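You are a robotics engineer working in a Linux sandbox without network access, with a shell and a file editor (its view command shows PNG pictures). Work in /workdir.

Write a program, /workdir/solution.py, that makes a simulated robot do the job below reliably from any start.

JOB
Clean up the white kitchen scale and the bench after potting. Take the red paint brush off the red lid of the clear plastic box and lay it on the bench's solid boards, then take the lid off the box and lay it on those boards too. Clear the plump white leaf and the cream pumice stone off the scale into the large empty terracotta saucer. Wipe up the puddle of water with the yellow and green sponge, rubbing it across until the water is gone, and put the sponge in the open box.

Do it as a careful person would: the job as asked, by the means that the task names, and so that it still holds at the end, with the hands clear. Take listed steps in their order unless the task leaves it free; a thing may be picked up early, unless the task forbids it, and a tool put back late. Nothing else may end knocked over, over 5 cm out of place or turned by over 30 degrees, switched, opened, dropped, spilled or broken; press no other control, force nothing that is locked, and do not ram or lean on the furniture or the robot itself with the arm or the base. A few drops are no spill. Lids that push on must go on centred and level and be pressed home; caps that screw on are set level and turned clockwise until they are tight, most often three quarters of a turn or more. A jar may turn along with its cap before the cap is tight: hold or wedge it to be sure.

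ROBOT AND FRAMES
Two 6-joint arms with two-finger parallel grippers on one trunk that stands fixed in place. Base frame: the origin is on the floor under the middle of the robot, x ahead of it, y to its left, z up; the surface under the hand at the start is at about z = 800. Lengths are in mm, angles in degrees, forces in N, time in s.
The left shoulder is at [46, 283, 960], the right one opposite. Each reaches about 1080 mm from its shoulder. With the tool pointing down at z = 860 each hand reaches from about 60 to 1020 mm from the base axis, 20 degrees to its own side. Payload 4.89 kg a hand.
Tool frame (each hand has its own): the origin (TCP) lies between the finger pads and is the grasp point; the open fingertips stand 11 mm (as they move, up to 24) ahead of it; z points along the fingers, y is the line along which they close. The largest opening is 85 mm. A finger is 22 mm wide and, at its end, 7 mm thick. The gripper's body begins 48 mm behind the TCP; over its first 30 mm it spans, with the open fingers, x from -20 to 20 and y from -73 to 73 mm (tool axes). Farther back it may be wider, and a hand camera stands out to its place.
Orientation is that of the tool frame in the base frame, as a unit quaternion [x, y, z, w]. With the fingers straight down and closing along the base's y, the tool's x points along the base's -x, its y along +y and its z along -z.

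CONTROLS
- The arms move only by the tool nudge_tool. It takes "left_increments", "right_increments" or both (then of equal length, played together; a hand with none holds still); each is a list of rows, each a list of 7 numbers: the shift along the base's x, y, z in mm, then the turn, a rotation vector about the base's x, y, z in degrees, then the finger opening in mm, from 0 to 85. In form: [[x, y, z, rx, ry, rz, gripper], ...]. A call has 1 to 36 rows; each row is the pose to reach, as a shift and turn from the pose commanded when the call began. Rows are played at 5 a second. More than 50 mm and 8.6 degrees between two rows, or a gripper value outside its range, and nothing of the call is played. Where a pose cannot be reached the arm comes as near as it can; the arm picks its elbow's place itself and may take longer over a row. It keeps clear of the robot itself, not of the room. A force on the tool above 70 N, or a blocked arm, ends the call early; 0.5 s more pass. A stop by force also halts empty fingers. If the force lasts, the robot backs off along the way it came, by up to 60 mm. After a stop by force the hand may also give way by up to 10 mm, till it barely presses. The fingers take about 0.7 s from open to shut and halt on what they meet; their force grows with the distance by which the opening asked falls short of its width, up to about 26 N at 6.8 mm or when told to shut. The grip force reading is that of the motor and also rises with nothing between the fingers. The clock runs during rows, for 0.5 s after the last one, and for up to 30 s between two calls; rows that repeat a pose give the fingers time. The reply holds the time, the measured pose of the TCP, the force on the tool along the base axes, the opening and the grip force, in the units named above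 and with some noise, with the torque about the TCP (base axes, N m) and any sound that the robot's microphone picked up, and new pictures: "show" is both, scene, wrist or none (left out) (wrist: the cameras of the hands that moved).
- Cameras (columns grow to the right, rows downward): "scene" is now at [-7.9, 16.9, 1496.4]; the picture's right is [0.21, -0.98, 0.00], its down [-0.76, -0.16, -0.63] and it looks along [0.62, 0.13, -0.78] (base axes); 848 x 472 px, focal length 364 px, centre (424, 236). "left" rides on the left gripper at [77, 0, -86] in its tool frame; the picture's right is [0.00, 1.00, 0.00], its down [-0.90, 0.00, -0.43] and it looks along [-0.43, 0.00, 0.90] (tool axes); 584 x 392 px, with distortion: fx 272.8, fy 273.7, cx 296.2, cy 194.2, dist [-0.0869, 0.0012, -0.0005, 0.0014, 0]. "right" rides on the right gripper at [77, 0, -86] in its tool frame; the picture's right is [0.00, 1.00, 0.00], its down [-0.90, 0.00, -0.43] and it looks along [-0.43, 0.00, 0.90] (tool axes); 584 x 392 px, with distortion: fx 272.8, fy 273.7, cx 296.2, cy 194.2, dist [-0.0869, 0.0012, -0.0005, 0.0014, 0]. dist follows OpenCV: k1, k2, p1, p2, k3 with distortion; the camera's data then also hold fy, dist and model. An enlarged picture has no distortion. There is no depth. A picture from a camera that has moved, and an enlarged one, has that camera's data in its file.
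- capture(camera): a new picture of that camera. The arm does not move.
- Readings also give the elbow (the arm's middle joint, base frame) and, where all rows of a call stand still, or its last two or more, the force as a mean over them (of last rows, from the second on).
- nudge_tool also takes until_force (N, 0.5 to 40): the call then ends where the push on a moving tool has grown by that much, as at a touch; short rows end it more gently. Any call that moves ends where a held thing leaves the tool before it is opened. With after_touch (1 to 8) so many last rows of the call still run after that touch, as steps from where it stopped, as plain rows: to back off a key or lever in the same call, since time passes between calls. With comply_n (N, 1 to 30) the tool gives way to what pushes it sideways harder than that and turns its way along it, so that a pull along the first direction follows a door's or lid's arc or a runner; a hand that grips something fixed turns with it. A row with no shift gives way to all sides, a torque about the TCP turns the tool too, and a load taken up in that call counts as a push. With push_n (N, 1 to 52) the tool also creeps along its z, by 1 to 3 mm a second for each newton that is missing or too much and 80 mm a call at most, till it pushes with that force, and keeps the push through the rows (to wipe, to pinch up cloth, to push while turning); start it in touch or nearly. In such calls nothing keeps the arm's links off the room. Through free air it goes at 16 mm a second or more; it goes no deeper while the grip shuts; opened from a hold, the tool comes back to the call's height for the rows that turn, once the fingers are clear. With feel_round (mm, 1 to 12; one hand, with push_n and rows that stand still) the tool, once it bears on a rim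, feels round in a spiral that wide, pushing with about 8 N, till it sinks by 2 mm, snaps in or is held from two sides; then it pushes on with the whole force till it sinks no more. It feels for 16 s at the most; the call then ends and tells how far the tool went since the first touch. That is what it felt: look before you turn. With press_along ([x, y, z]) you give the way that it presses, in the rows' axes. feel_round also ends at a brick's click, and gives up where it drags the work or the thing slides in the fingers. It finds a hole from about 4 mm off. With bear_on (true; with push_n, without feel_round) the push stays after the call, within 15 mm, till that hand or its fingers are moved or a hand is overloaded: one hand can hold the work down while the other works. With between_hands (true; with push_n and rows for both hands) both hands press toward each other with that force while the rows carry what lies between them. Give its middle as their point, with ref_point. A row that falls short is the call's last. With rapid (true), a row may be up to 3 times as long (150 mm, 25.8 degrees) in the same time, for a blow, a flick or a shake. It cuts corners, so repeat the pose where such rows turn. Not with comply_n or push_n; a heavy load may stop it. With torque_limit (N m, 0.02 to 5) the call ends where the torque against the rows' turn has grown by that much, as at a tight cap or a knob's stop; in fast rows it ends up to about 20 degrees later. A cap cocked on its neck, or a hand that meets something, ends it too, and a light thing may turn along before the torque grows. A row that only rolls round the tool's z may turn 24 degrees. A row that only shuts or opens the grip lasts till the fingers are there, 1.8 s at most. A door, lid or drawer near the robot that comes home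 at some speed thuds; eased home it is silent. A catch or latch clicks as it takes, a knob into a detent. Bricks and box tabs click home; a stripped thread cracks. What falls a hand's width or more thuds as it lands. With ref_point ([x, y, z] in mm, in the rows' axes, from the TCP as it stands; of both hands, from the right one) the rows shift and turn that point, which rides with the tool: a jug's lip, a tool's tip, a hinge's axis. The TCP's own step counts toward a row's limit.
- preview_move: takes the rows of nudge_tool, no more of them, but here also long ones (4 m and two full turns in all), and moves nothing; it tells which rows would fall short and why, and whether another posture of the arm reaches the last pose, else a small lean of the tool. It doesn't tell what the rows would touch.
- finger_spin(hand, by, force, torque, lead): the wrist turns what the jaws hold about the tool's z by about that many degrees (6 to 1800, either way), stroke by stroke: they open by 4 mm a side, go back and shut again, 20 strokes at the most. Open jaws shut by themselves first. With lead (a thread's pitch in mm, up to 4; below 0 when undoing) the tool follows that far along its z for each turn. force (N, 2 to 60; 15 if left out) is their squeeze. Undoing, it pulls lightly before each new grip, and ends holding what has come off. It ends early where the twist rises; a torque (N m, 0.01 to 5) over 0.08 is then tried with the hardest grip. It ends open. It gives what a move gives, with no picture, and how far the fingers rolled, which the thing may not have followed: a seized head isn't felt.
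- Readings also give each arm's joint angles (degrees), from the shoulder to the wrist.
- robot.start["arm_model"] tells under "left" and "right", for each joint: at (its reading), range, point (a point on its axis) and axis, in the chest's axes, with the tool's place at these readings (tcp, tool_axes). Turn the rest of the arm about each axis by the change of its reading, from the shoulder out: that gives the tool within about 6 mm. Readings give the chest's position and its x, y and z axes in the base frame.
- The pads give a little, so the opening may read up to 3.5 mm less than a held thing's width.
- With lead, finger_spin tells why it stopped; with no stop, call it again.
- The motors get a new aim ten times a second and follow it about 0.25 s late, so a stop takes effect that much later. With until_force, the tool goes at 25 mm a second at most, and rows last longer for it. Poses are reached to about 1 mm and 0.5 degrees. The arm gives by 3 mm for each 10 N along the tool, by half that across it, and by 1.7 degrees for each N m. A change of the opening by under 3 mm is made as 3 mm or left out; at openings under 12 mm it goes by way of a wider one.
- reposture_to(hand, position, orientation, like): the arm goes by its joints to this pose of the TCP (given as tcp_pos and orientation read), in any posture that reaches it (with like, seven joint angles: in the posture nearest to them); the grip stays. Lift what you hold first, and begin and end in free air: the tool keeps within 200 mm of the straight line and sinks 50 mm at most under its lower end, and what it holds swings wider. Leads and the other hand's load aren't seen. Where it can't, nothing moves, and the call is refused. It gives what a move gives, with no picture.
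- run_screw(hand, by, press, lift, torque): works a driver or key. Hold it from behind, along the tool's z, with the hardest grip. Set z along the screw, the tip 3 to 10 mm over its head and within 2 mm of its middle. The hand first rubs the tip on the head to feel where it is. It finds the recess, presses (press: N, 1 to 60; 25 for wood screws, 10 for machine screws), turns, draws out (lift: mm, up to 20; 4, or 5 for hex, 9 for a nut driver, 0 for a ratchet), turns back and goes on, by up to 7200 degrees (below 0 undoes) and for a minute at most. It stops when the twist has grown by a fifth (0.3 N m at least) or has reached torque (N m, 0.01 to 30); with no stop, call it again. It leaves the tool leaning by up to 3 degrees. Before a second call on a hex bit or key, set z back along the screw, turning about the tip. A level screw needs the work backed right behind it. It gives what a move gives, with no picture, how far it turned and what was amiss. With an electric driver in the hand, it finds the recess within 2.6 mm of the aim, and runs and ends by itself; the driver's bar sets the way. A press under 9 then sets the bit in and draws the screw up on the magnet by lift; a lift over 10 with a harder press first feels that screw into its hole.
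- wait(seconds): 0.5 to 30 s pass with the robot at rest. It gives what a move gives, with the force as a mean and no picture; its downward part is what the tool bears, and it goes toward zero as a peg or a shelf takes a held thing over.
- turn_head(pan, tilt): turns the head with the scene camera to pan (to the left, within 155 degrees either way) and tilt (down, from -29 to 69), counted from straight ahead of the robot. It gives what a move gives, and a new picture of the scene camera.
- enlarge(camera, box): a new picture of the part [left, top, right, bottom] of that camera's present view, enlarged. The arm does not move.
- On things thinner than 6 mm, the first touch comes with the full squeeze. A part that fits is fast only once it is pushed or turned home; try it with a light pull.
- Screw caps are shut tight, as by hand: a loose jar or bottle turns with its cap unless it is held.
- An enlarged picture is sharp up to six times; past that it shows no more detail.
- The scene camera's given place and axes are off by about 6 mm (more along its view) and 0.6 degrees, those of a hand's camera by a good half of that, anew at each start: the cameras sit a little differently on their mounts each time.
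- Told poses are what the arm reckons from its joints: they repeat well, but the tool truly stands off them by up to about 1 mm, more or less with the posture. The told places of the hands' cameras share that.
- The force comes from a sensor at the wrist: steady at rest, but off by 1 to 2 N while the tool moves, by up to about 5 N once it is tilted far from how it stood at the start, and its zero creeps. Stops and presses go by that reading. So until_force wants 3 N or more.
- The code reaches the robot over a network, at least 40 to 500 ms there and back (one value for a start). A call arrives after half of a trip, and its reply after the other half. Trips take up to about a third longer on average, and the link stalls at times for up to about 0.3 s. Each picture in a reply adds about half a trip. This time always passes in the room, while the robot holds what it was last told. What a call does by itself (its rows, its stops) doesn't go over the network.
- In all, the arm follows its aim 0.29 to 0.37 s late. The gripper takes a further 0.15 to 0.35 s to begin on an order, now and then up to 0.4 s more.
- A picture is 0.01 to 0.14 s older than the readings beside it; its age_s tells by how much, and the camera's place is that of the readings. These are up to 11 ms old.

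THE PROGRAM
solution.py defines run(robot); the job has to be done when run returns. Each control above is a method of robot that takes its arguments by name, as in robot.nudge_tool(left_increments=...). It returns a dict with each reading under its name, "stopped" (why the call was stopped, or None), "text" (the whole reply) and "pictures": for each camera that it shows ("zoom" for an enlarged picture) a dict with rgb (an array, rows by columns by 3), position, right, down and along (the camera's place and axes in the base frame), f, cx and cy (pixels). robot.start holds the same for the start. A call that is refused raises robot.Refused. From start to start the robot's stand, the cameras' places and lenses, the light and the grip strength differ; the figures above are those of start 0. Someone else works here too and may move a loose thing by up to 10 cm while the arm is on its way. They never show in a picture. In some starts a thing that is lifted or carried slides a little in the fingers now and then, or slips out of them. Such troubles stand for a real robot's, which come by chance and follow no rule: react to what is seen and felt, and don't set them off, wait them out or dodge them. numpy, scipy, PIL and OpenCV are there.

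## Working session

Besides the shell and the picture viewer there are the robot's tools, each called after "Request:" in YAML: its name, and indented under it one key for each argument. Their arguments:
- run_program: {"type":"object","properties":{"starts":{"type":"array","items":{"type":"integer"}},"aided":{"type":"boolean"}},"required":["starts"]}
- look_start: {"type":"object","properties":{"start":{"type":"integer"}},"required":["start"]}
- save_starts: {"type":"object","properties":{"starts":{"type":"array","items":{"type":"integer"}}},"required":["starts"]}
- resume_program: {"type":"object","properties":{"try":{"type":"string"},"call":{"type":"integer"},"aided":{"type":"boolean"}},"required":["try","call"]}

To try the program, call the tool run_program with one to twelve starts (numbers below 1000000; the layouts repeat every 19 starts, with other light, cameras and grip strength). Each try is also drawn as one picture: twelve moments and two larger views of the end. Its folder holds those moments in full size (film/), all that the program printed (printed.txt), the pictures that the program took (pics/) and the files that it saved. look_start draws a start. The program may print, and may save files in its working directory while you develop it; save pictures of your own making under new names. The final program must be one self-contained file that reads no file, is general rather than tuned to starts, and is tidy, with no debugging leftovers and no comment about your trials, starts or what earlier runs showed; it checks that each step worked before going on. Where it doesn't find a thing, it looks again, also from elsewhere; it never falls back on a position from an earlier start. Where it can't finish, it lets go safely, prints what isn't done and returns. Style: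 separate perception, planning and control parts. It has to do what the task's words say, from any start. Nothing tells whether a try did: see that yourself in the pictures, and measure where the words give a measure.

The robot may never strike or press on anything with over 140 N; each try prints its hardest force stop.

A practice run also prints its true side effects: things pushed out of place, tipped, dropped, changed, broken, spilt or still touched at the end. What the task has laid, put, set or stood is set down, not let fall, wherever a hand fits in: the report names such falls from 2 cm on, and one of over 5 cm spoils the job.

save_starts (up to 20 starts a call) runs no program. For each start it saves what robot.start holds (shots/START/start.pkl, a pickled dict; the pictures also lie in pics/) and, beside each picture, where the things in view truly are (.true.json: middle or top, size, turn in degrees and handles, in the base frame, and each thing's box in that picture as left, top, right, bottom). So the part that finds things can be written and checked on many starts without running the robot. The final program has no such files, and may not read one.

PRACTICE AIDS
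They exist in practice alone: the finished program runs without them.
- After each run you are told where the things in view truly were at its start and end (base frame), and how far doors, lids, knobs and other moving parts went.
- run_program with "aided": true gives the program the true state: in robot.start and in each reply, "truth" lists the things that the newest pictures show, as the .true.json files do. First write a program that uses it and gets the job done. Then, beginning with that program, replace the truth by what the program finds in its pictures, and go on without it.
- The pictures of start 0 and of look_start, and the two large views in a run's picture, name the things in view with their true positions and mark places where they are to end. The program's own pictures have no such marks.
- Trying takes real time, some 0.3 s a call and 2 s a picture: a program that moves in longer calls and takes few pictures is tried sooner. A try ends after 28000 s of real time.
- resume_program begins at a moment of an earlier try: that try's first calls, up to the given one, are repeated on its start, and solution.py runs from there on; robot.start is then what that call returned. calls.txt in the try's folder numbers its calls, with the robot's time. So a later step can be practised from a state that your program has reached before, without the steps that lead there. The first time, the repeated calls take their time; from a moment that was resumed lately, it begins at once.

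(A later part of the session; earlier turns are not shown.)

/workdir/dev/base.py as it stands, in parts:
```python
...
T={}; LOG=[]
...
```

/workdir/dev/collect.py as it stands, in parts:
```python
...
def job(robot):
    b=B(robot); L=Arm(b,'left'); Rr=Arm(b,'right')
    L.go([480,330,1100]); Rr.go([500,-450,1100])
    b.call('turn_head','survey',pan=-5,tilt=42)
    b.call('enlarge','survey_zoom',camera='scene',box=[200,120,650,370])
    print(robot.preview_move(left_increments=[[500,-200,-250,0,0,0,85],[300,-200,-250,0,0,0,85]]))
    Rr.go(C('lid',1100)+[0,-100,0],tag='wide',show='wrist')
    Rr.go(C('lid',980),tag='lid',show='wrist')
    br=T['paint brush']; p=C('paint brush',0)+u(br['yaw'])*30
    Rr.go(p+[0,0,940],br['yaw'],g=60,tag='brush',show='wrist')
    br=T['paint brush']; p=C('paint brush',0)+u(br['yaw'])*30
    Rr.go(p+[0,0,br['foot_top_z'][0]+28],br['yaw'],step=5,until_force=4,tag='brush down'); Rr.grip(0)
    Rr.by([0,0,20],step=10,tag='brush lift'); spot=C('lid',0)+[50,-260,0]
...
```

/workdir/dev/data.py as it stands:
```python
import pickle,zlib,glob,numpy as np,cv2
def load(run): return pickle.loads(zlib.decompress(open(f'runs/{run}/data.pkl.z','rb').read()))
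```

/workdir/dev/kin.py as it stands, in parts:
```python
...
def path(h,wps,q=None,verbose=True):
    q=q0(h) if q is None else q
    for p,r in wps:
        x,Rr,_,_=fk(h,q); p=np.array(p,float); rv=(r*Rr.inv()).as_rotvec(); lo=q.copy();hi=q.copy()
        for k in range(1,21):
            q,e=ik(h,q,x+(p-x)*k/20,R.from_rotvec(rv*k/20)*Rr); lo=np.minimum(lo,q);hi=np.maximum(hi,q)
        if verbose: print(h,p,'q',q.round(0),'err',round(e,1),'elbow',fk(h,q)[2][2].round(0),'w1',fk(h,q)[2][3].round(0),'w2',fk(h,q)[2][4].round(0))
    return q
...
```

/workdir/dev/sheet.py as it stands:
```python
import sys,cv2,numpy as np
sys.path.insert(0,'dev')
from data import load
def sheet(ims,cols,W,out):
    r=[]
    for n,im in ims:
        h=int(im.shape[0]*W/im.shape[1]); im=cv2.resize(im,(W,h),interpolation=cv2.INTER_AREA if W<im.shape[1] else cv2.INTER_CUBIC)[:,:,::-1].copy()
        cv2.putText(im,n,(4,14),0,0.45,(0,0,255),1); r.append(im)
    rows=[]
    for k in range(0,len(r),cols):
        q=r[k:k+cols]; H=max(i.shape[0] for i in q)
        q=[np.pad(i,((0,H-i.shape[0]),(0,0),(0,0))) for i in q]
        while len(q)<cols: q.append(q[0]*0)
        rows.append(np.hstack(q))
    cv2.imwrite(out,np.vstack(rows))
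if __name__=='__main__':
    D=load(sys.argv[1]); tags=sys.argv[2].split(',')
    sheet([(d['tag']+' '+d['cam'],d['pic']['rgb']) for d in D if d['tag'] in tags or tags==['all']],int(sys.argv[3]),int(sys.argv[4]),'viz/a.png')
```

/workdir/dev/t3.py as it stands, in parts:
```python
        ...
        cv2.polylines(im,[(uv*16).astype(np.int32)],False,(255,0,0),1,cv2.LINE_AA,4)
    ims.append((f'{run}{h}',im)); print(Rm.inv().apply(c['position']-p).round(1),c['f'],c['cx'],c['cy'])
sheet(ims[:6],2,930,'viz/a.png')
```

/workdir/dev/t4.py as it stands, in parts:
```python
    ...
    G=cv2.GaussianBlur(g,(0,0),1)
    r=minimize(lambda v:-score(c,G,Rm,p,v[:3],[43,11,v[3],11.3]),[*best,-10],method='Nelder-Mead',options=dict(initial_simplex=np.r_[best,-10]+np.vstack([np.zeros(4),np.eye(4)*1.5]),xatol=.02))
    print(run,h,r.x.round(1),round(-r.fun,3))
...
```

```bash
mkdir -p /workdir/src && cd /workdir && cat > src/1_geometry.py <<'E'
"""Clean up the kitchen scale and the potting bench.

The file has five parts: the things and their geometry, perception (pictures to poses),
planning (poses to spots, ways and strokes), control (arms and cameras) and the job.
Lengths are in mm and angles in degrees, in the robot's base frame.
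"""
from dataclasses import dataclass, replace

import cv2
import numpy as np
from scipy import ndimage
from scipy.optimize import minimize
from scipy.spatial.transform import Rotation

# ======================================================================================
# Things and geometry
# ======================================================================================

BENCH = 800.0


def heading(yaw):
    """The level unit vector that points along yaw."""
    return np.array([np.cos(np.radians(yaw)), np.sin(np.radians(yaw))])


def turned(points, yaw):
    """Points of the plane, turned about its origin."""
    return np.asarray(points) @ np.array([heading(yaw), heading(yaw + 90)])


def wrapped(angle, period, about=0.0):
    """The angle that is equivalent under the period and lies nearest to `about`."""
    return (angle - about + period / 2) % period - period / 2 + about


def at_height(points, z):
    points = np.asarray(points, float)
    return np.concatenate([points, np.full(points.shape[:-1] + (1,), z)], axis=-1)


def distance(a, b):
    return float(np.linalg.norm(np.subtract(a, b)))


def oblong(length, width, corner, along=0.0):
    """Outline of a rectangle with round corners, shifted `along` its length."""
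    quarters = []
    for k, signs in enumerate([(1, 1), (-1, 1), (-1, -1), (1, -1)]):
        centre = np.multiply(signs, [length / 2 - corner, width / 2 - corner]) + [along, 0]
        quarters.append(centre + corner * heading(90 * k + np.linspace(5, 85, 9)).T)
    return np.vstack(quarters)


def ellipse(length, width):
    return heading(np.arange(0, 360, 10)).T * [length / 2, width / 2]


@dataclass(frozen=True, eq=False)
class Shape:
    """A convex body of one colour, given by outlines at heights over its foot."""
    name: str
    colour: str
    layers: tuple           # (outline, height) pairs, the widest outline first
    period: float = 180.0   # it looks the same after this turn; 0 if it is round
    marks: tuple = ()       # (outline, colour) pairs of further parts that must be seen
    extent: object = None   # the whole thing's outline, where it is more than the body

    @property
    def outline(self):
        return self.layers[0][0] if self.extent is None else self.extent

    @property
    def height(self):
        return max(z for _, z in self.layers)


LID = Shape("lid", "red", ((oblong(170, 98, 25), 10), (oblong(165, 93, 23), 17),
                           (oblong(170, 98, 25), 0)))
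BOX = Shape("box", "clear", ((oblong(162, 90, 22), 61), (oblong(148, 76, 18), 0)))
SPONGE = Shape("sponge", "sponge", ((oblong(90, 60, 6), 32), (oblong(90, 60, 6), 1)))
SCALE = Shape("scale", "white", ((oblong(220, 170, 15), 18), (oblong(220, 170, 15), 4)))
SAUCER = Shape("saucer", "terracotta", ((ellipse(135, 135), 20), (ellipse(116, 116), 0)), 0)
LEAF = Shape("leaf", "leaf", ((ellipse(47, 11), 5.5), (ellipse(28, 6), 10), (ellipse(28, 6), 1)))
STONE = Shape("stone", "stone", ((oblong(27, 27, 9), 12), (oblong(21, 21, 7), 22),
                                 (oblong(21, 21, 7), 1)), 90)
# The brush's origin is the middle of its ferrule; its yaw points to the bristles.
BRUSH = Shape("brush", "black", ((oblong(37, 38, 2, 32), 11), (oblong(37, 38, 2, 32), 3)), 360,
              marks=((oblong(18, 30, 2), "steel"), (oblong(60, 12, 2, -50), "red")),
              extent=oblong(165, 38, 4, -31))

LID_ON_BOX = BENCH + 51     # height of the lid's skirt on the box, and on the bench
LID_ON_BENCH = BENCH + 5
FLOOR_THICKNESS = 4         # of the box and of the saucer


@dataclass(frozen=True, eq=False)
class Thing:
    """A shape at a place; z is the height of its foot."""
    shape: Shape
    xy: np.ndarray
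    yaw: float
    z: float
    score: float = 1.0

    @property
    def top(self):
        return self.z + self.shape.height

    def point(self, along, across=0.0):
        return self.xy + turned([along, across], self.yaw)

    def local(self, xy):
        return turned(np.subtract(xy, self.xy), -self.yaw)

    def outline(self, margin=0.0):
        outline = self.shape.outline
        middle, half = outline.mean(axis=0), np.ptp(outline, axis=0) / 2
        grown = middle + (outline - middle) * (1 + margin / half)
        return (self.xy + turned(grown, self.yaw)).astype(np.float32)

    def covers(self, xy, margin=0.0):
        return cv2.pointPolygonTest(self.outline(), tuple(map(float, xy)), True) > -margin

    def meets(self, other, margin):
        return cv2.intersectConvexConvex(self.outline(margin), other.outline())[0] > 0


def tool_rotation(yaw, pitch):
    """Fingers down at pitch 0; a positive pitch leans them toward yaw, across which they close."""
    return Rotation.from_euler("ZY", [yaw, 180 - pitch], degrees=True)


def tip_lead(opening):
    """How far the fingertips stand ahead of the TCP."""
    return float(np.interp(opening, [0, 20, 40, 60, 85], [24.5, 24.6, 22.8, 19.4, 11.3]))


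E
cat > src/2_perception.py <<'E'
# ======================================================================================
# Perception
# ======================================================================================

MIN_SCORE = 0.45
COOLNESS = {"white": 0.16, "leaf": 0.21, "stone": 0.09}     # log(blue / red) over that of wood


def ramp(values, low, high):
    return np.clip((values - low) / (high - low), 0, 1).astype(np.float32)


def sample(image, pixels):
    return ndimage.map_coordinates(image, [pixels[..., 1], pixels[..., 0]], order=1)


def disc(radius):
    return cv2.getStructuringElement(cv2.MORPH_ELLIPSE, (2 * radius + 1, 2 * radius + 1))


def maximise(function, start, steps):
    simplex = np.add(start, np.vstack([np.zeros(len(start)), np.diag(steps)]))
    options = {"initial_simplex": simplex, "xatol": 0.05, "fatol": 1.0}
    return minimize(lambda x: -function(x), start, method="Nelder-Mead", options=options).x


class View:
    """A picture and its camera. Its tones are log green, log(red/green) and log(blue/green)."""

    def __init__(self, picture):
        self.lens = picture
        self.eye = np.array(picture["position"], float)
        self.axes = np.array([picture["right"], picture["down"], picture["along"]], float)
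        rgb = cv2.GaussianBlur(np.asarray(picture["rgb"], np.float32), (0, 0), 0.6)
        red, green, blue = np.moveaxis(np.log(rgb + 4), -1, 0)
        self.tones = np.dstack([green, red - green, blue - green])
        self.open = np.ones(green.shape, np.float32)

    def project(self, points):
        """Pixels of base-frame points; far outside the picture for those out of view."""
        x, y, depth = np.moveaxis((points - self.eye) @ self.axes.T, -1, 0)
        x, y = x / np.maximum(depth, 1.0), y / np.maximum(depth, 1.0)
        r2 = np.minimum(x * x + y * y, 2.5)
        k1, k2, p1, p2, k3 = self.lens.get("dist", np.zeros(5))
        radial = 1 + r2 * (k1 + r2 * (k2 + r2 * k3))
        u = x * (radial + 2 * (p1 * y + p2 * x)) + p2 * r2
        v = y * (radial + 2 * (p1 * y + p2 * x)) + p1 * r2
        pixels = np.stack([self.lens["cx"] + self.lens["f"] * u,
                           self.lens["cy"] + self.lens.get("fy", self.lens["f"]) * v], axis=-1)
        return np.clip(pixels, -5000, 5000)

    def count_from(self, wood_tint):
        """Make the tones relative to the wood, which takes out exposure and colour cast."""
        self.tones[..., 1:] -= wood_tint
        light = self.tones[..., 0]
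        woody = (np.abs(self.tones[..., 1:]).max(axis=-1) < 0.05) & (light > np.median(light) - 0.4)
        light -= np.median(light[woody]) if woody.mean() > 0.03 else np.percentile(light, 70)

    def hide(self, mask):
        self.open[cv2.dilate(mask.astype(np.uint8), disc(4)) > 0] = 0

    def hide_gripper(self, tcp, rotation, opening):
        inner, tip = opening / 2, tip_lead(opening)
        # Cross sections of a finger: half width, inner side, outer side, place along the tool.
        sections = [(11, inner, inner + 9, tip), (13, inner, inner + 19, tip - 36),
                    (20, inner - 5, 73, -48), (30, 0, 73, -62)]
        mask = np.zeros(self.open.shape, np.uint8)
        for side in (-1, 1):
            for pair in zip(sections, sections[1:]):
                corners = [(x, side * y, z) for half, near, far, z in pair
                           for x in (-half, half) for y in (near, far)]
                pixels = self.project(tcp + rotation.apply(corners))
                cv2.fillConvexPoly(mask, cv2.convexHull(pixels.astype(np.int32)), 1)
        self.hide(mask)


class Plan:
    """A view as seen from straight above, true to scale at height z; columns run along x."""

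    def __init__(self, view, centre, radius, z, cell):
        ticks = np.arange(-int(radius / cell), int(radius / cell) + 1) * cell
        self.cell, self.z = cell, z
        self.xy = np.dstack(np.meshgrid(centre[0] + ticks, centre[1] + ticks))
        pixels = view.project(at_height(self.xy, z)).astype(np.float32)
        self.tones = cv2.remap(view.tones, pixels, None, cv2.INTER_LINEAR)
        self.seen = cv2.remap(view.open, pixels, None, cv2.INTER_LINEAR) > 0.99

    def pixels(self, xy):
        return (xy - self.xy[0, 0]) / self.cell

    def blurred(self, image, sigma):
        weight = self.seen.astype(np.float32)
        return (cv2.GaussianBlur(image * weight, (0, 0), sigma / self.cell)
                / (cv2.GaussianBlur(weight, (0, 0), sigma / self.cell) + 1e-4))

    def surroundings(self, image, size):
        """The median of an image over a square of that size round each cell."""
        stride = max(1, int(size / self.cell / 13))
        nearest = ndimage.distance_transform_edt(~self.seen[::stride, ::stride],
                                                 return_distances=False, return_indices=True)
        coarse = image[::stride, ::stride][tuple(nearest)]
        coarse = ndimage.median_filter(coarse, int(size / self.cell / stride) | 1)
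        return cv2.resize(coarse, image.shape[::-1], interpolation=cv2.INTER_LINEAR)

    def mask(self, outline):
        mask = np.zeros(self.seen.shape, np.uint8)
        return cv2.fillConvexPoly(mask, np.round(self.pixels(outline)).astype(np.int32), 1) > 0

    def stamp(self, outline, reach):
        """An outline round the origin as a filter kernel that reaches so far."""
        half = int(reach / self.cell) + 1
        kernel = np.zeros((2 * half + 1, 2 * half + 1), np.uint8)
        corners = np.round((outline / self.cell + half) * 16).astype(np.int32)
        return cv2.fillConvexPoly(kernel, corners, 1, cv2.LINE_8, 4).astype(np.float32)

    def mean_under(self, image, kernel):
        """Mean of the seen part under the kernel; it fades where under half of it is seen."""
        seen = self.seen.astype(np.float32)
        total, count = (cv2.filter2D(layer, -1, kernel, borderType=cv2.BORDER_CONSTANT)
                        for layer in (image * seen, seen))
        return total / np.maximum(count, 0.5 * kernel.sum())


def wood_tint(view, centre):
    """The commonest tint on the bench round a place, which is that of its boards."""
    plan = Plan(view, centre, 350, BENCH, 5)
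    tones = plan.tones[plan.seen]
    tints = tones[tones[:, 0] > np.percentile(tones[:, 0], 40), 1:]
    tint = np.median(tints, axis=0)
    for _ in range(5):
        tint = np.median(tints[np.abs(tints - tint).max(axis=1) < 0.07], axis=0)
    return tint


def mount_error(view, tcp, rotation):
    """A hand camera's true offset in the tool's axes, from the edges of the open fingers."""
    corners = np.array([[9.5, 49, 10], [9.5, 43, 10], [-9.5, 43, 10], [-9.5, 43, -15]])
    share = np.linspace(0.12, 0.88, 9)[:, None]
    edges = np.array([[(a + (b - a) * share) * [1, side, 1] for a, b in zip(corners, corners[1:])]
                      for side in (-1, 1)])
    green = np.exp(view.tones[..., 0])
    green = np.minimum(green / np.percentile(green, 70), 0.75)

    def contrast(offset, image):
        pixels = view.project(tcp + (edges - offset) @ rotation.as_matrix().T)
        run = pixels[:, :, -1:] - pixels[:, :, :1]
        outward = run[..., ::-1] * [[[[1, -1]]], [[[-1, 1]]]] / np.linalg.norm(run, axis=-1)[..., None]
        return np.mean(sample(image, pixels + outward) - sample(image, pixels - outward))

    soft = cv2.GaussianBlur(green, (0, 0), 3)
    ticks = np.arange(-12, 12.1, 1.5)
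    start = max(((x, y, z) for x in ticks for y in ticks for z in (-5, 0, 5)),
                key=lambda offset: contrast(offset, soft))
    sharp = cv2.GaussianBlur(green, (0, 0), 0.8)
    return maximise(lambda offset: contrast(offset, sharp), start, [1.5, 1.5, 1.5])


def sponge_colour(tones):
    _, red, blue = np.moveaxis(tones, -1, 0)
    green = ramp(-red, 0.12, 0.4) * ramp(-blue, -0.1, 0.05)
    yellow = ramp(-blue, 0.2, 0.7) * ramp(-red, -0.45, -0.3)
    return np.maximum(green, yellow)


def pale_colour(plan, colour):
    """Leaf and stone differ little from the scale, so they are judged against what is round them."""
    light, red, blue = np.moveaxis(plan.tones, -1, 0)
    cool = plan.blurred(blue - red, 0.8)
    ground = plan.surroundings(cool, 60)
    usual = np.where(ground > 0.1, COOLNESS["white"], np.minimum(ground, 0))
    share = (cool - ground) / (COOLNESS[colour] - usual)
    return np.minimum(ramp(share, 0.05, 0.8), ramp(share, 2.3, 1.8)) * ramp(light, -1.0, -0.7)


def evidence(plan, colour):
    """How well each cell of a plan has the colour, from 0 to 1."""
    if colour in ("leaf", "stone"):
        return pale_colour(plan, colour)
    if colour == "sponge":
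        return sponge_colour(plan.tones)
    light, red, blue = np.moveaxis(plan.tones, -1, 0)
    grey = ramp(blue - red, 0.45, 0.35)
    return {
        "red": ramp(red, 0.1, 0.6) * ramp(blue, -0.45, -0.25),
        "terracotta": ramp(red, 0.1, 0.5) * ramp(blue, -0.1, -0.35),
        "white": ramp(blue - red, 0.03, 0.12) * grey * ramp(light, -0.6, -0.3),
        "clear": ramp(blue - red, -0.02, 0.12) * ramp(light, -1.0, -0.6),
        "steel": ramp(blue - red, -0.1, 0.05) * grey * ramp(light, -1.3, -0.9),
        "black": ramp(light + np.maximum(red, 0), -0.6, -1.3) * ramp(red, -0.45, -0.3),
    }[colour]


def match_shape(view, shape, z, near, radius):
    """The pose within the radius at which the shape's outline best encloses its colour."""
    body, level = shape.layers[0]
    width = np.ptp(body, axis=0).min()
    border = np.clip(width / 4, 5, 14)
    reach = np.linalg.norm(shape.outline, axis=1).max() + border
    plan = Plan(view, near, radius + reach, z + level, np.clip(width / 20, 1, 4))
    images = {colour: evidence(plan, colour) for _, colour in ((body, shape.colour), *shape.marks)}
    allowed = np.linalg.norm(plan.xy - near, axis=-1) <= radius
    best = Thing(shape, np.array(near), 0.0, z, 0.0)
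    for yaw in np.arange(0, max(shape.period, 1), 10):
        inside = plan.stamp(turned(body, yaw), reach)
        outside = cv2.dilate(inside, disc(int(round(border / plan.cell)))) - inside
        scores = (plan.mean_under(images[shape.colour], inside) - 1
                  + plan.mean_under(1 - images[shape.colour], outside))
        for outline, colour in shape.marks:
            mark = plan.stamp(turned(outline, yaw), reach)
            scores = scores * (0.25 + 0.75 * plan.mean_under(images[colour], mark))
        cell = np.unravel_index(np.argmax(scores * allowed), scores.shape)
        if scores[cell] > best.score:
            best = Thing(shape, plan.xy[cell], float(yaw), z, float(scores[cell]))
    return best


def silhouette(view, thing, level):
    """Points along the edge of a thing as the view shows it at a level, and their normals."""
    points = np.vstack([at_height(thing.xy + turned(outline, thing.yaw), thing.z + height)
                        for outline, height in thing.shape.layers])
    rays = points - view.eye
    flat = view.eye[:2] + rays[:, :2] * (level - view.eye[2]) / rays[:, 2:]
    hull = flat[cv2.convexHull(flat.astype(np.float32), returnPoints=False)[:, 0]]
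    hull = np.vstack([hull, hull[:1]])
    way = np.r_[0, np.cumsum(np.linalg.norm(np.diff(hull, axis=0), axis=1))]
    stations = np.linspace(0, way[-1], 240, endpoint=False)
    edge = np.stack([np.interp(stations, way, hull[:, axis]) for axis in (0, 1)], axis=-1)
    run = np.roll(edge, -1, axis=0) - np.roll(edge, 1, axis=0)
    return edge, run[:, ::-1] * [1, -1] / np.linalg.norm(run, axis=1)[:, None]


def fit_edges(view, thing):
    """Refine a pose until the thing's silhouette lies on the edges of its colour."""
    body, level = thing.shape.layers[0]
    reach = np.linalg.norm(body, axis=1).max()
    plan = Plan(view, thing.xy, reach + 50, thing.z + level, 0.7)
    image = evidence(plan, thing.shape.colour)
    trusted = cv2.erode(plan.seen.astype(np.float32), disc(4))
    sharpest = np.clip(reach / 40, 1, 1.5)

    def posed(pose):
        return replace(thing, xy=np.array(pose[:2]), yaw=float(pose[2]))

    def contrast(pose, smooth, sigma):
        edge, outward = silhouette(view, posed(pose), plan.z)
        step = (sample(smooth, plan.pixels(edge - sigma * outward))
                - sample(smooth, plan.pixels(edge + sigma * outward)))
        return np.mean(step * sample(trusted, plan.pixels(edge)))

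    pose = [*thing.xy, thing.yaw]
    for sigma in (2.5 * sharpest, sharpest):
        smooth = plan.blurred(image, sigma)
        pose = maximise(lambda trial: contrast(trial, smooth, sigma), pose, [sigma, sigma, 3])
    return posed(pose)


def locate(view, shape, heights, near, radius):
    """Find a shape that stands at one of the heights, within the radius of a place; or None."""
    best = max((match_shape(view, shape, z, near, radius) for z in heights), key=lambda t: t.score)
    if best.score < MIN_SCORE:
        return None
    fitted = fit_edges(view, best)
    return replace(fitted, yaw=wrapped(fitted.yaw, shape.period) if shape.period else 0.0)


E
cat > dev/off.py <<'E'
import sys,time; sys.path.insert(0,'dev')
from data import load
from sheet import sheet
exec(open('src/1_geometry.py').read()); exec(open('src/2_perception.py').read())
def tool(d,h): return np.array(d['read'][h+'_tcp_pos']),Rotation.from_quat(d['read'][h+'_orientation']),d['read'][h+'_finger_gap']
def views(run,correct=True):
    D=load(run); cal={}; hand='scene'
    for d in D:
        if d['tag'] in('wide','scale_wide','survey'):
            v=View(d['pic']); h=d['cam']
            if h=='scene': cal[h]=(None,wood_tint(v,[750,0]))
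            else:
                p,r,g=tool(d,h); v.hide_gripper(p,r,g); cal[h]=[None,wood_tint(v,p[:2])]
        if d['tag'] in('lid','scale'):
            p,r,g=tool(d,d['cam']); cal[d['cam']][0]=mount_error(View(d['pic']),p,r)
    for d in D:
        if d['cam']!='zoom': hand=d['cam']
        if d['tag']=='wiped_scene': hand='scene'
        v=View(d['pic']); off,tint=cal[hand]
        if hand!='scene':
            p,r,g=tool(d,hand)
            if correct: v.eye+=r.apply(off)
            v.hide_gripper(p,r,g)
        v.count_from(tint); d['view']=v; d['hand']=hand
    return D,cal
NAMES={'lid':LID,'cuttings box':BOX,'sponge':SPONGE,'kitchen scale':SCALE,'pot saucer':SAUCER,'cocoon plant leaf':LEAF,'pumice stone':STONE,'paint brush':BRUSH}
def truth(T,n):
    t=T[n]; s=NAMES[n]; yaw=t.get('yaw',0); xy=np.array(t['centre'][:2])
    if s is SCALE: yaw+=90
    if s is BRUSH: xy=xy+31*heading(yaw)
    z={LID:LID_ON_BOX if t['centre'][2]>840 else LID_ON_BENCH,BRUSH:867 if t['centre'][2]>840 else 800,LEAF:t['centre'][2]-5.5,STONE:t['centre'][2]-11}.get(s,800)
    return Thing(s,xy,yaw,z)
E
cat > dev/t5.py <<'E'
exec(open('dev/off.py').read())
TESTS={'lid':['survey','wide','lid','lid2','box_end','rim','lid_bench','box_open'],'paint brush':['wide','lid','brush','brush_bench','lid2'],'cuttings box':['lid_bench','box_open','over_box','end'],
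'sponge':['survey','wide','lid','scale_wide','sponge','sponge_near'],'kitchen scale':['survey','scale_wide','scale'],'pot saucer':['survey','scale_wide','coc_carry','pum_carry','saucer'],
'cocoon plant leaf':['scale_wide','scale','scale_zoom','coc_near','coc_zoom','saucer'],'pumice stone':['scale_wide','scale','scale_zoom','pum_near','pum_zoom','saucer']}
out={}
for k in range(4):
    D,cal=views(f'012_start{k}'); print(k,{h:[np.round(x,2) for x in c if x is not None] for h,c in cal.items()})
    for n,tags in TESTS.items():
        if len(sys.argv)>1 and not any(a in n for a in sys.argv[1:]): continue
        for d in D:
            if d['tag'] not in tags: continue
            t=truth(d['truth'],n); v=d['view']
            if d['tag']=='over_box': v.hide(sponge_colour(v.tones)>.3)
            f=locate(v,t.shape,[LID_ON_BOX,LID_ON_BENCH] if t.shape is LID else [t.z],t.xy+[30,-20],450 if d['tag']=='survey' else 120)
            out.setdefault((n,d['tag']),[]).append('      none             ' if f is None else '%5.1f %5.1f %4.0f %.2f%s'%(*(f.xy-t.xy),wrapped(f.yaw-t.yaw,t.shape.period or 1e-3),f.score,' Z' if f.z!=t.z else '  '))
for (n,tag),r in sorted(out.items(),key=lambda x:x[0][0]): print('%-8s %-11s'%(n[-8:],tag),'|'.join(r))
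E
time python3 dev/t5.py
```

```text
0 {'scene': [array([ 0.06, -0.13], dtype=float32)], 'right': [array([-1.96, -0.13, -0.86]), array([ 0.09, -0.15], dtype=float32)], 'left': [array([ 4.92, -5.44, -5.85]), array([ 0.06, -0.12], dtype=float32)]}
1 {'scene': [array([ 0.04, -0.1 ], dtype=float32)], 'right': [array([-1.64, -1.16,  1.72]), array([ 0.08, -0.12], dtype=float32)], 'left': [array([-4.88,  1.87,  1.37]), array([ 0.06, -0.11], dtype=float32)]}
2 {'scene': [array([ 0.01, -0.05], dtype=float32)], 'right': [array([-1.23, -1.22,  2.48]), array([ 0.02, -0.06], dtype=float32)], 'left': [array([4.41, 0.4 , 2.44]), array([ 0.03, -0.11], dtype=float32)]}
3 {'scene': [array([ 0.1 , -0.12], dtype=float32)], 'right': [array([1.03, 1.4 , 0.84]), array([ 0.1 , -0.13], dtype=float32)], 'left': [array([ 2.83, -2.01,  0.02]), array([ 0.07, -0.1 ], dtype=float32)]}
ant leaf scale_wide   -1.8  -0.1    1 0.64  | -1.9  -1.6    2 0.64  |      none             | -0.8   0.4    2 0.66  
ant leaf scale        -0.8  -0.1    1 0.67  | -1.2   0.1    1 0.74  | -2.1   0.6    1 0.56  | -1.1   1.1    2 0.68  
ant leaf scale_zoom   -0.4   1.0    2 0.73  | -1.3   1.1    2 0.72  | -1.6   1.3    2 0.69  | -0.1   2.3    2 0.73  
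ant leaf coc_near     -9.1 -103.6   87 0.65  | -1.9   2.1    2 0.67  |  0.8   2.4    5 0.59  |  0.0   1.0    4 0.60  
ant leaf coc_zoom     -1.3   2.6    4 0.66  | -2.0   3.4    5 0.63  |  0.8   2.9    5 0.57  |  0.1   1.1    5 0.63  
ant leaf saucer       -2.4  -0.1   -1 0.81  | -3.0  -0.5    0 0.86  | -4.4   0.4   -2 0.82  
ings box lid_bench    -0.9  -0.7   -2 0.46  | -2.9   0.6   -1 0.47  | -1.7   1.5   -2 0.46  |      none             
ings box box_open     -0.9  -1.5   -1 0.50  | -2.5  -0.6    0 0.51  | -0.8  -0.6   -0 0.50  
ings box over_box          none             |      none             |      none             
ings box end           1.6   0.4   -0 0.55  |      none             |      none             
en scale survey        6.3  11.6    0 0.87  | 17.2   8.2    0 0.86  |  7.0  -0.0    0 0.89  | -2.5  -2.2    0 0.94  
en scale scale_wide   -2.6  -1.1    0 0.94  | -2.5  -1.6    0 0.94  | -4.4  -0.2   -0 0.94  | -2.3   0.8   -0 0.94  
en scale scale        -1.2  -0.9    0 0.97  | -2.1  -0.6    0 0.98  | -3.4   0.0   -0 0.97  | -1.6   0.6   -0 0.97  
lid      survey        4.4   4.5   -0 0.78  | 15.6  -1.6   -0 0.74  |  0.6   3.0   -0 0.80  |-14.9  -1.9   -0 0.80  
lid      wide         -0.9  -0.6   -1 0.82  | -2.6   0.7   -0 0.82  | -1.1   0.4   -0 0.83  | -1.6   2.7   -0 0.80  
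lid      lid          -1.1  -1.0   -1 0.85  | -2.3   0.1   -0 0.85  | -1.3  -0.3   -1 0.85  | -1.7   0.7   -0 0.85  
lid      lid2         -0.7  -0.9   -1 0.96  | -2.0  -0.2   -0 0.96  | -1.1  -0.2   -0 0.96  | -1.4   1.0   -0 0.95  
lid      box_end       3.1   1.1   -1 0.76  |  3.8   4.0   -0 0.73  |  6.9  -0.1   -1 0.74  |  2.2  -2.2   -0 0.76  
lid      rim          -1.2  -0.8   -1 0.97  | -3.1   0.8    0 0.94  | -1.8  -0.0   -0 0.96  | -2.9   1.2    0 0.92  
lid      lid_bench    -1.4  -1.3   -0 0.93  | -3.3   0.0   -0 0.96  | -3.1  -0.3   -0 0.95  | -3.2   0.2    1 0.97  
lid      box_open     -1.4  -3.3    2 0.88  | -2.4  -1.8    2 0.90  | -1.5  -2.1    2 0.91  
nt brush wide         -2.5  -4.2    2 0.83  | -5.2  -3.0    2 0.83  | -2.7  -2.3    0 0.86  | -2.9   0.2    1 0.87  
nt brush lid           1.1  -1.9    0 0.86  | -0.2  -0.3    1 0.84  |  0.6  -1.1    0 0.86  |  0.3   0.3    1 0.88  
nt brush brush        -0.6  -1.2   -1 0.88  | -0.9  -0.8   -0 0.85  | -2.1  -1.2   -1 0.88  | -1.5   0.0   -0 0.89  
nt brush brush_bench  -0.7  -1.5   -1 0.92  | -2.7  -0.3   -0 0.91  | -1.4  -0.7   -0 0.93  | -1.2   0.7   -0 0.94  
nt brush lid2         -1.7  -4.3    1 0.76  | -2.5  -1.8    2 0.76  | -1.6  -2.7    2 0.75  | -1.0   0.9    1 0.77  
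t saucer survey        3.4  11.0    0 0.82  | 18.3   9.1    0 0.80  | -3.2  -2.8    0 0.79  | -9.7  -0.7    0 0.81  
t saucer scale_wide   -3.8  -0.8    0 0.85  | -3.4  -0.9    0 0.85  | -6.9  -0.5    0 0.83  | -2.3   0.0    0 0.86  
t saucer coc_carry    -2.1  -0.4    0 0.81  | -2.3   0.3    0 0.82  | -3.1   0.6    0 0.80  | -1.5   0.8    0 0.70  
t saucer pum_carry    -2.2  -0.7    0 0.70  | -2.2   0.2    0 0.70  | -3.1  -0.0    0 0.69  
t saucer saucer       -2.4  -0.4    0 0.79  | -3.1  -0.1    0 0.79  | -4.4   0.1    0 0.77  
ce stone scale_wide   -4.1  -1.1   10 0.81  | -3.7  -1.6    8 0.75  | -6.1  -0.1    7 0.79  | -4.0   0.4    4 0.81  
ce stone scale        -3.9  -0.7   17 0.84  | -3.7  -0.5   15 0.79  | -6.3   0.3   19 0.80  | -4.8   0.5   17 0.83  
ce stone scale_zoom   -3.6  -0.1   17 0.86  | -3.7  -0.1   12 0.81  | -5.8   0.7   17 0.84  | -4.4   1.0   16 0.84  
ce stone pum_near     -4.3  -1.0   10 0.87  | -4.5  -0.8   18 0.83  | -7.2  -1.0   14 0.84  
ce stone pum_zoom     -4.1  -0.9   34 0.87  | -4.8  -0.6   15 0.82  | -6.6  -0.1   10 0.84  
ce stone saucer       -7.9  -1.7   15 0.88  | -7.5  -0.7   17 0.87  | -9.2  -0.6   18 0.87  
sponge   survey        2.3   7.9    1 0.83  | 14.4   3.0    2 0.84  |  2.7   1.4   -0 0.81  |-11.5  -2.3    0 0.82  
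sponge   wide          0.4  -2.6   -0 0.77  | -3.0  -0.7   -0 0.78  | -0.1  -0.5   -0 0.78  | -1.8   3.1    0 0.79  
sponge   lid          -0.1  -1.1   -0 0.76  | -2.9  -0.4   -0 0.79  | -0.4   0.1    0 0.76  | -1.8   2.2    0 0.77  
sponge   scale_wide   -0.8  -1.9    0 0.80  | -0.3  -3.5    0 0.78  | -3.1  -0.2    0 0.80  | -2.2   0.5   -0 0.79  
sponge   sponge        1.0   0.0   -1 0.96  | -1.0   0.3   -0 0.96  | -0.0   0.5   -1 0.93  
sponge   sponge_near  -0.9  -1.3   -0 0.83  | -3.4  -0.4    0 0.84  | -2.0  -0.6   -0 0.82  
real	2m19.052s
user	2m15.312s
sys	0m1.995s
```

```bash
cd /workdir && cat > dev/t6.py <<'E'
exec(open('dev/off.py').read())
def g3(x): return np.repeat((np.clip(x,0,1)*255).astype(np.uint8)[...,None],3,2)
def rgb(p): 
    l,a,b=np.moveaxis(p.tones,-1,0); return (np.clip(np.exp(np.dstack([l+a+.08,l,l+b-.12]))*180,0,255)*(.4+.6*p.seen[...,None])).astype(np.uint8)
ims=[]
for k,tag,n in ((0,'coc_near','cocoon plant leaf'),(2,'scale_wide','cocoon plant leaf'),(2,'scale','cocoon plant leaf'),(0,'scale','pumice stone'),(0,'over_box','cuttings box'),(1,'over_box','cuttings box'),(2,'box_open','cuttings box'),(3,'lid_bench','cuttings box'),(1,'end','cuttings box')):
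    D,cal=views(f'012_start{k}'); d=[d for d in D if d['tag']==tag][0]; t=truth(d['truth'],n); v=d['view']
    if tag=='over_box': v.hide(sponge_colour(v.tones)>.3)
    p=Plan(v,t.xy,150,t.top,1); ims+=[(tag,rgb(p)),('E',g3(evidence(p,t.shape.colour)*p.seen))]
sheet(ims,6,300,'viz/a.png')
E
python3 dev/t6.py
```

```text
(no output)
```

View /workdir/viz/a.png

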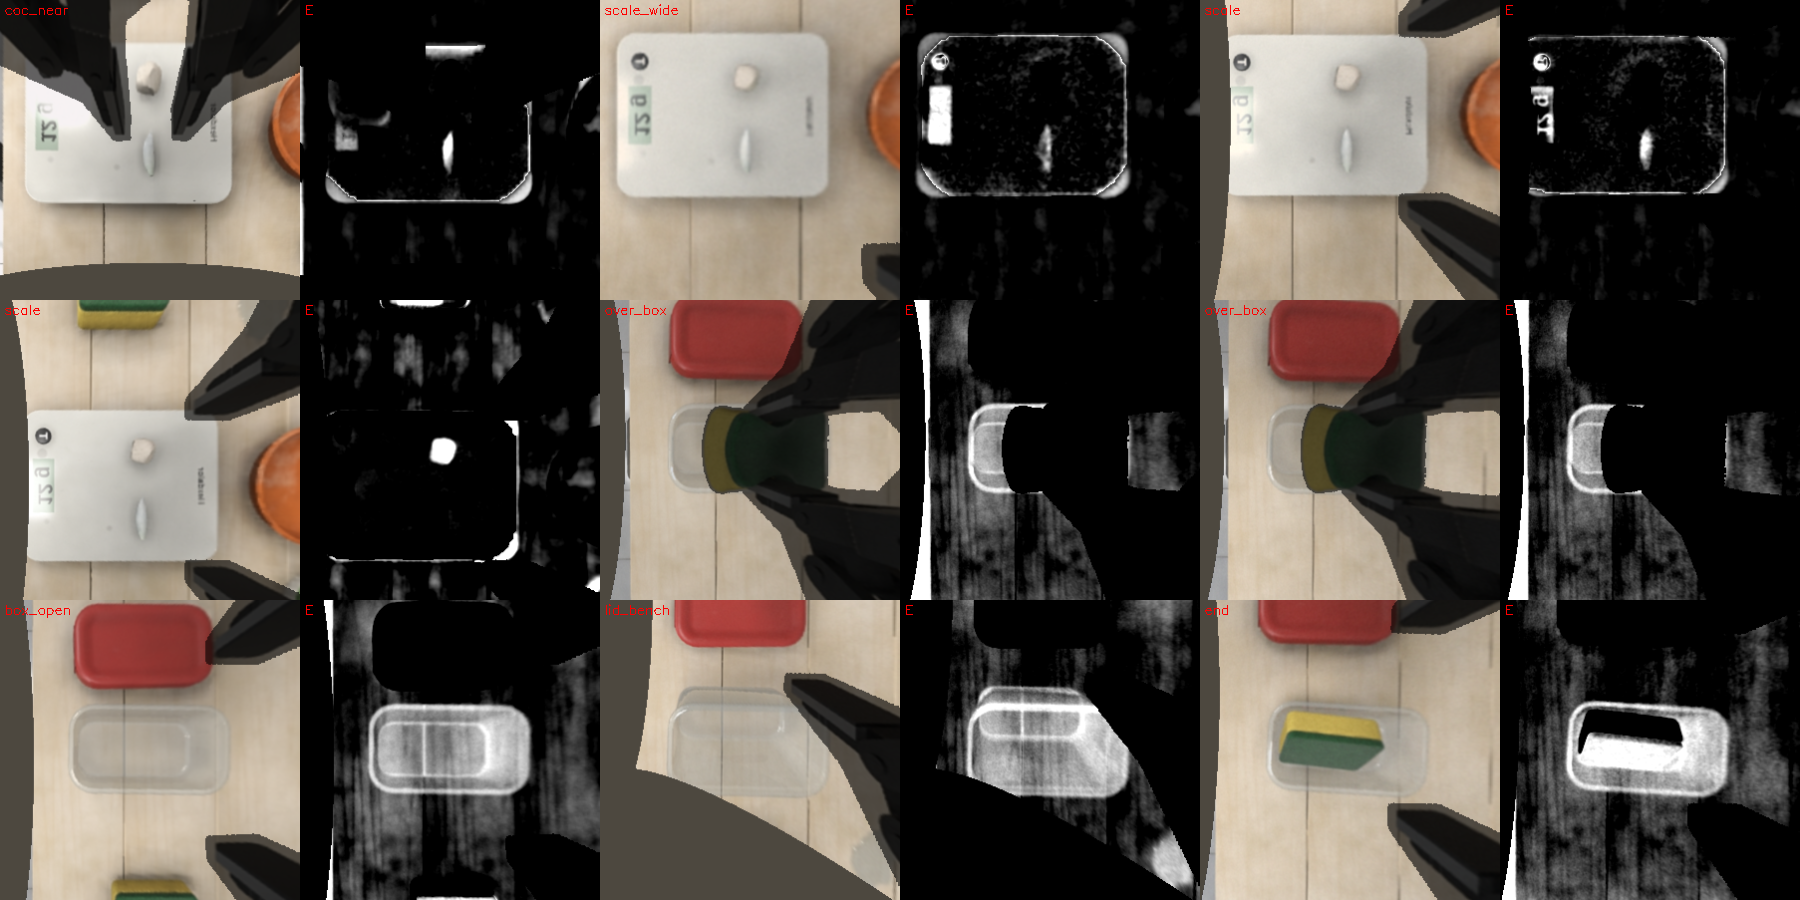

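```bash
cd /workdir && python3 - <<'E'
import re
g=open('src/1_geometry.py').read()
g=g.replace('''    extent: object = None   # the whole thing's outline, where it is more than the body
''','''    extent: object = None   # the whole thing's outline, where it is more than the body
    rim: float = 0.0        # width of the band that shows the colour, if the inside does not
''')
g=g.replace('''(oblong(148, 76, 18), 0)))''','''(oblong(148, 76, 18), 0)), rim=6)''')
g=g.replace('''(ellipse(28, 6), 1)))''','''(ellipse(28, 6), 1)),
             marks=((ellipse(34, 6), "raised"),))''')
g=g.replace('''(oblong(21, 21, 7), 1)), 90)''','''(oblong(21, 21, 7), 1)), 90,
              marks=((ellipse(18, 18), "raised"),))''')
open('src/1_geometry.py','w').write(g)
p=open('src/2_perception.py').read()
a=p.index('def pale_colour'); b=p.index('def evidence')
p=p[:a]+'''def pale_colour(plan, colour):
    """The leaf is a little cooler in tint than the scale; the stone is between scale and wood."""
    light, red, blue = np.moveaxis(plan.tones, -1, 0)
    cool = plan.blurred(blue - red, 0.8)
    white = (np.abs(cool - SCALE_COOLNESS) < 0.05) & (light > -0.4) & plan.seen
    white = cv2.erode(white.astype(np.uint8), disc(int(9 / plan.cell)), borderValue=0) > 0
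    scale = np.median(cool[white]) if white.sum() * plan.cell ** 2 > 800 else SCALE_COOLNESS
    if colour == "leaf":
        tint = ramp(cool - scale, 0.005, 0.035) * ramp(blue, 0.0, 0.05) * ramp(cool, 0.45, 0.35)
    else:
        tint = ramp(cool, 0.025, 0.06) * ramp(scale - cool, 0.01, 0.045)
    return tint * ramp(light, -0.9, -0.6)


'''+p[b:]
p=p.replace('''COOLNESS = {"white": 0.16, "leaf": 0.21, "stone": 0.09}     # log(blue / red) over that of wood''','''SCALE_COOLNESS = 0.16       # log(blue / red) of the scale over that of the wood''')
p=p.replace('''    grey = ramp(blue - red, 0.45, 0.35)
''','''    if colour == "raised":
        return ramp(plan.blurred(light, 1.5) - plan.blurred(light, 10), -0.02, 0.03)
    grey = ramp(blue - red, 0.45, 0.35)
''')
p=p.replace('''        scores = (plan.mean_under(images[shape.colour], inside) - 1''','''        if shape.rim:
            inside -= cv2.erode(inside, disc(int(round(shape.rim / plan.cell))))
        scores = (plan.mean_under(images[shape.colour], inside) - 1''')
p=p.replace('''np.clip(width / 20, 1, 4))''','''np.clip(width / 30, 1, 4))''')
p=p.replace('under half of it is seen','little of it is seen').replace('0.5 * kernel.sum()','0.4 * kernel.sum()')
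p=p.replace("[[9.5, 49, 10], [9.5, 43, 10], [-9.5, 43, 10], [-9.5, 43, -15]]","[[8, 49, 10], [8, 43, 10], [-11, 43, 10], [-11, 43, -15]]")
p+='''@dataclass(frozen=True, eq=False)
class Puddle:
    cells: np.ndarray       # places that it wets
    area: float

    @property
    def xy(self):
        return (self.cells.min(axis=0) + self.cells.max(axis=0)) / 2


def hide_things(plan, view, things):
    for thing in things:
        whole = replace(thing.shape, layers=((thing.shape.outline, 0),
                                             (thing.shape.outline, thing.shape.height)))
        edge, outward = silhouette(view, replace(thing, shape=whole), plan.z)
        plan.seen &= ~plan.mask(edge + 12 * outward)


def wetness(plan):
    """Wet boards are greyer and darker than the dry ones round them; about 1 under water."""
    light, red, blue = np.moveaxis(plan.tones, -1, 0)
    plan.seen &= (np.abs(red) < 0.15) & (np.abs(blue) < 0.2) & (light > -0.7)
    greyer, darker = (plan.surroundings(tone, 170) - plan.blurred(tone, 3) for tone in (red, light))
    return greyer / 0.05 * ramp(darker, 0.0, 0.08) * plan.seen


def find_puddle(view, near, radius, things):
    """The largest wet patch on the bare boards, or None."""
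    plan = Plan(view, near, radius + 80, BENCH, 2)
    hide_things(plan, view, things)
    if not plan.seen.any():
        return None
    wet = cv2.morphologyEx((wetness(plan) > 0.5).astype(np.uint8), cv2.MORPH_OPEN, disc(2))
    boards = bare_boards(plan)
    labels, count = ndimage.label(wet)
    best = None
    for label in range(1, count + 1):
        patch = labels == label
        puddle = Puddle(plan.xy[patch], patch.sum() * plan.cell ** 2)
        if puddle.area < (best.area if best else 120) or distance(puddle.xy, near) > radius:
            continue
        inner, outer = (cv2.dilate(patch.astype(np.uint8), disc(r)) > 0 for r in (5, 14))
        if boards[outer & ~inner].mean() > 0.6:
            best = puddle
    return best


def bare_boards(plan):
    """Where a plan shows smooth wood, seams and specks apart."""
    size = int(12 / plan.cell) | 1
    light, red, blue = (ndimage.median_filter(tone, size) for tone in np.moveaxis(plan.tones, -1, 0))
    rough = cv2.morphologyEx(light, cv2.MORPH_GRADIENT, disc(max(1, int(4 / plan.cell)))) > 0.14
    return (plan.seen & ~rough & (np.abs(light) < 0.5) & (np.abs(red) < 0.09)
            & (blue > -0.14) & (blue - red < 0.1))


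'''
open('src/2_perception.py','w').write(p)
E
python3 dev/t5.py leaf stone box lid > viz/t5.txt &
cat > dev/t7.py <<'E'
exec(open('dev/off.py').read())
import pickle,json
def g3(x): return np.repeat((np.clip(x,0,1)*255).astype(np.uint8)[...,None],3,2)
def rgb(p): 
    l,a,b=np.moveaxis(p.tones,-1,0); return (np.clip(np.exp(np.dstack([l+a+.08,l,l+b-.12]))*180,0,255)*(.4+.6*p.seen[...,None])).astype(np.uint8)
ims=[]
for k in range(3):
    D,cal=views(f'012_start{k}')
    for d in D:
        if d['tag'] not in('survey','survey_zoom','wide','puddle'): continue
        T=d['truth']; things=[truth(T,n) for n in NAMES]; v=d['view']; pud=truth(T,'kitchen scale').xy+[180,-210]
        f=find_puddle(v,np.array([750,0]),450,things); print(k,d['tag'],f and ((f.xy-pud).round(),f.area,np.ptp(f.cells,axis=0)))
        if k!=1:
            p=Plan(v,[780,-200],480,800,2); hide_things(p,v,things); im=rgb(p); w=wetness(p); ims+=[(d['tag'],im),('wet',np.dstack([g3(w)[...,0],g3(w)[...,0]//2+bare_boards(p).astype(np.uint8)*100,g3(w)[...,0]*0]))]
sheet(ims,4,480,'viz/a.png')
E
python3 dev/t7.py; wait; tail -n +5 viz/t5.txt
```

```text
0 survey (array([9., 2.]), np.int64(2848), array([54, 76]))
0 survey_zoom (array([6., 0.]), np.int64(3372), array([56, 76]))
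0 wide (array([ -1., -10.]), np.int64(2616), array([50, 72]))
0 puddle (array([ 5., -9.]), np.int64(3244), array([54, 78]))
1 survey (array([20., -5.]), np.int64(3164), array([56, 74]))
1 survey_zoom (array([19., -5.]), np.int64(3420), array([58, 78]))
1 wide (array([-2., -8.]), np.int64(2768), array([52, 76]))
1 puddle (array([ 4., -8.]), np.int64(3172), array([52, 76]))
2 survey (array([ 4., -6.]), np.int64(2940), array([56, 72]))
2 survey_zoom (array([ 2., -6.]), np.int64(3184), array([56, 76]))
2 wide (array([ 0., -8.]), np.int64(2748), array([52, 76]))
2 puddle (array([ 7., -9.]), np.int64(2904), array([46, 78]))
ant leaf scale_wide   -0.4  -1.1    0 0.67  | -0.5  -1.6    2 0.68  | -0.7  -1.1    0 0.49  |  0.6   0.8    2 0.71  
ant leaf scale         0.6   0.1    1 0.71  |  0.4  -0.0    1 0.76  | -0.8   0.7    2 0.63  |  0.4   1.1    2 0.71  
ant leaf scale_zoom    1.1   0.8    2 0.77  |  0.3   0.9    2 0.72  | -0.2   1.3    2 0.74  |  1.5   2.3    1 0.74  
ant leaf coc_near     -1.8   0.5    4 0.64  | -2.1   0.7    2 0.68  |  1.0   0.7    4 0.55  | -0.1  -0.6    4 0.61  
ant leaf coc_zoom     -1.4   0.9    5 0.66  | -2.2   2.0    6 0.62  |  0.8   1.3    6 0.54  | -0.1  -0.8    6 0.60  
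ant leaf saucer            none             |      none             |      none             
ings box lid_bench     0.6  -0.9   -1 0.48  | -1.2   0.6   -1 0.50  | -0.2   1.6   -2 0.48  | -0.8   2.7   -1 0.50  
ings box box_open      0.6  -1.4   -1 0.46  |      none             |  0.8  -0.6   -0 0.45  
ings box over_box          none             |  0.1   1.2    1 0.46  |  0.4  -1.9   -2 0.46  
ings box end           3.1   0.4   -0 0.51  |      none             |      none             
lid      survey        4.4   4.5   -0 0.76  | 15.6  -1.7   -0 0.73  |  0.6   3.0   -0 0.78  |-14.8  -1.9   -0 0.78  
lid      wide          0.7  -0.7   -1 0.83  | -1.1   0.7   -0 0.82  |  0.5   0.4   -0 0.83  | -0.2   2.7   -0 0.83  
lid      lid           0.4  -1.0   -1 0.85  | -0.9   0.1   -0 0.85  |  0.2  -0.3   -1 0.86  | -0.2   0.6   -0 0.84  
lid      lid2          0.8  -0.9   -1 0.96  | -0.5  -0.2   -0 0.97  |  0.4  -0.1   -0 0.96  |  0.1   1.0   -0 0.94  
lid      box_end       0.1   1.2   -0 0.76  |  0.8   3.4    0 0.75  |  3.4  -1.6   -0 0.75  | -1.1  -2.0   -1 0.76  
lid      rim           0.3  -0.8   -1 0.97  | -1.6   0.8    0 0.93  | -0.2   0.0   -0 0.94  | -1.5   1.1    0 0.94  
lid      lid_bench     0.1  -1.3    0 0.95  | -1.8   0.0    0 0.96  | -1.6  -0.3   -0 0.94  | -1.6   0.2    1 0.96  
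lid      box_open      0.1  -3.3    2 0.88  | -0.8  -1.9    2 0.90  |  0.1  -2.2    2 0.91  
ce stone scale_wide   -2.6  -1.0    9 0.81  | -1.8  -1.7    8 0.77  | -4.7  -0.0    7 0.80  | -2.3   0.4    5 0.78  
ce stone scale        -2.2  -0.6   17 0.84  | -2.0  -0.5   16 0.81  | -4.5   0.4   21 0.81  | -3.1   0.5   17 0.83  
ce stone scale_zoom   -1.8  -0.1   18 0.84  | -1.7  -0.2   13 0.81  | -4.1   0.7   17 0.83  | -2.6   1.1   16 0.85  
ce stone pum_near     -3.0  -1.0   10 0.89  | -3.0  -0.9   29 0.87  | -5.4  -0.8   14 0.87  
ce stone pum_zoom     -2.8  -1.0   20 0.85  | -2.8  -0.5   19 0.83  | -4.6   0.1   10 0.85  
ce stone saucer        5.1  -1.8   11 0.65  |  4.0  -1.2   11 0.68  |  5.1  -1.5    8 0.58  
```

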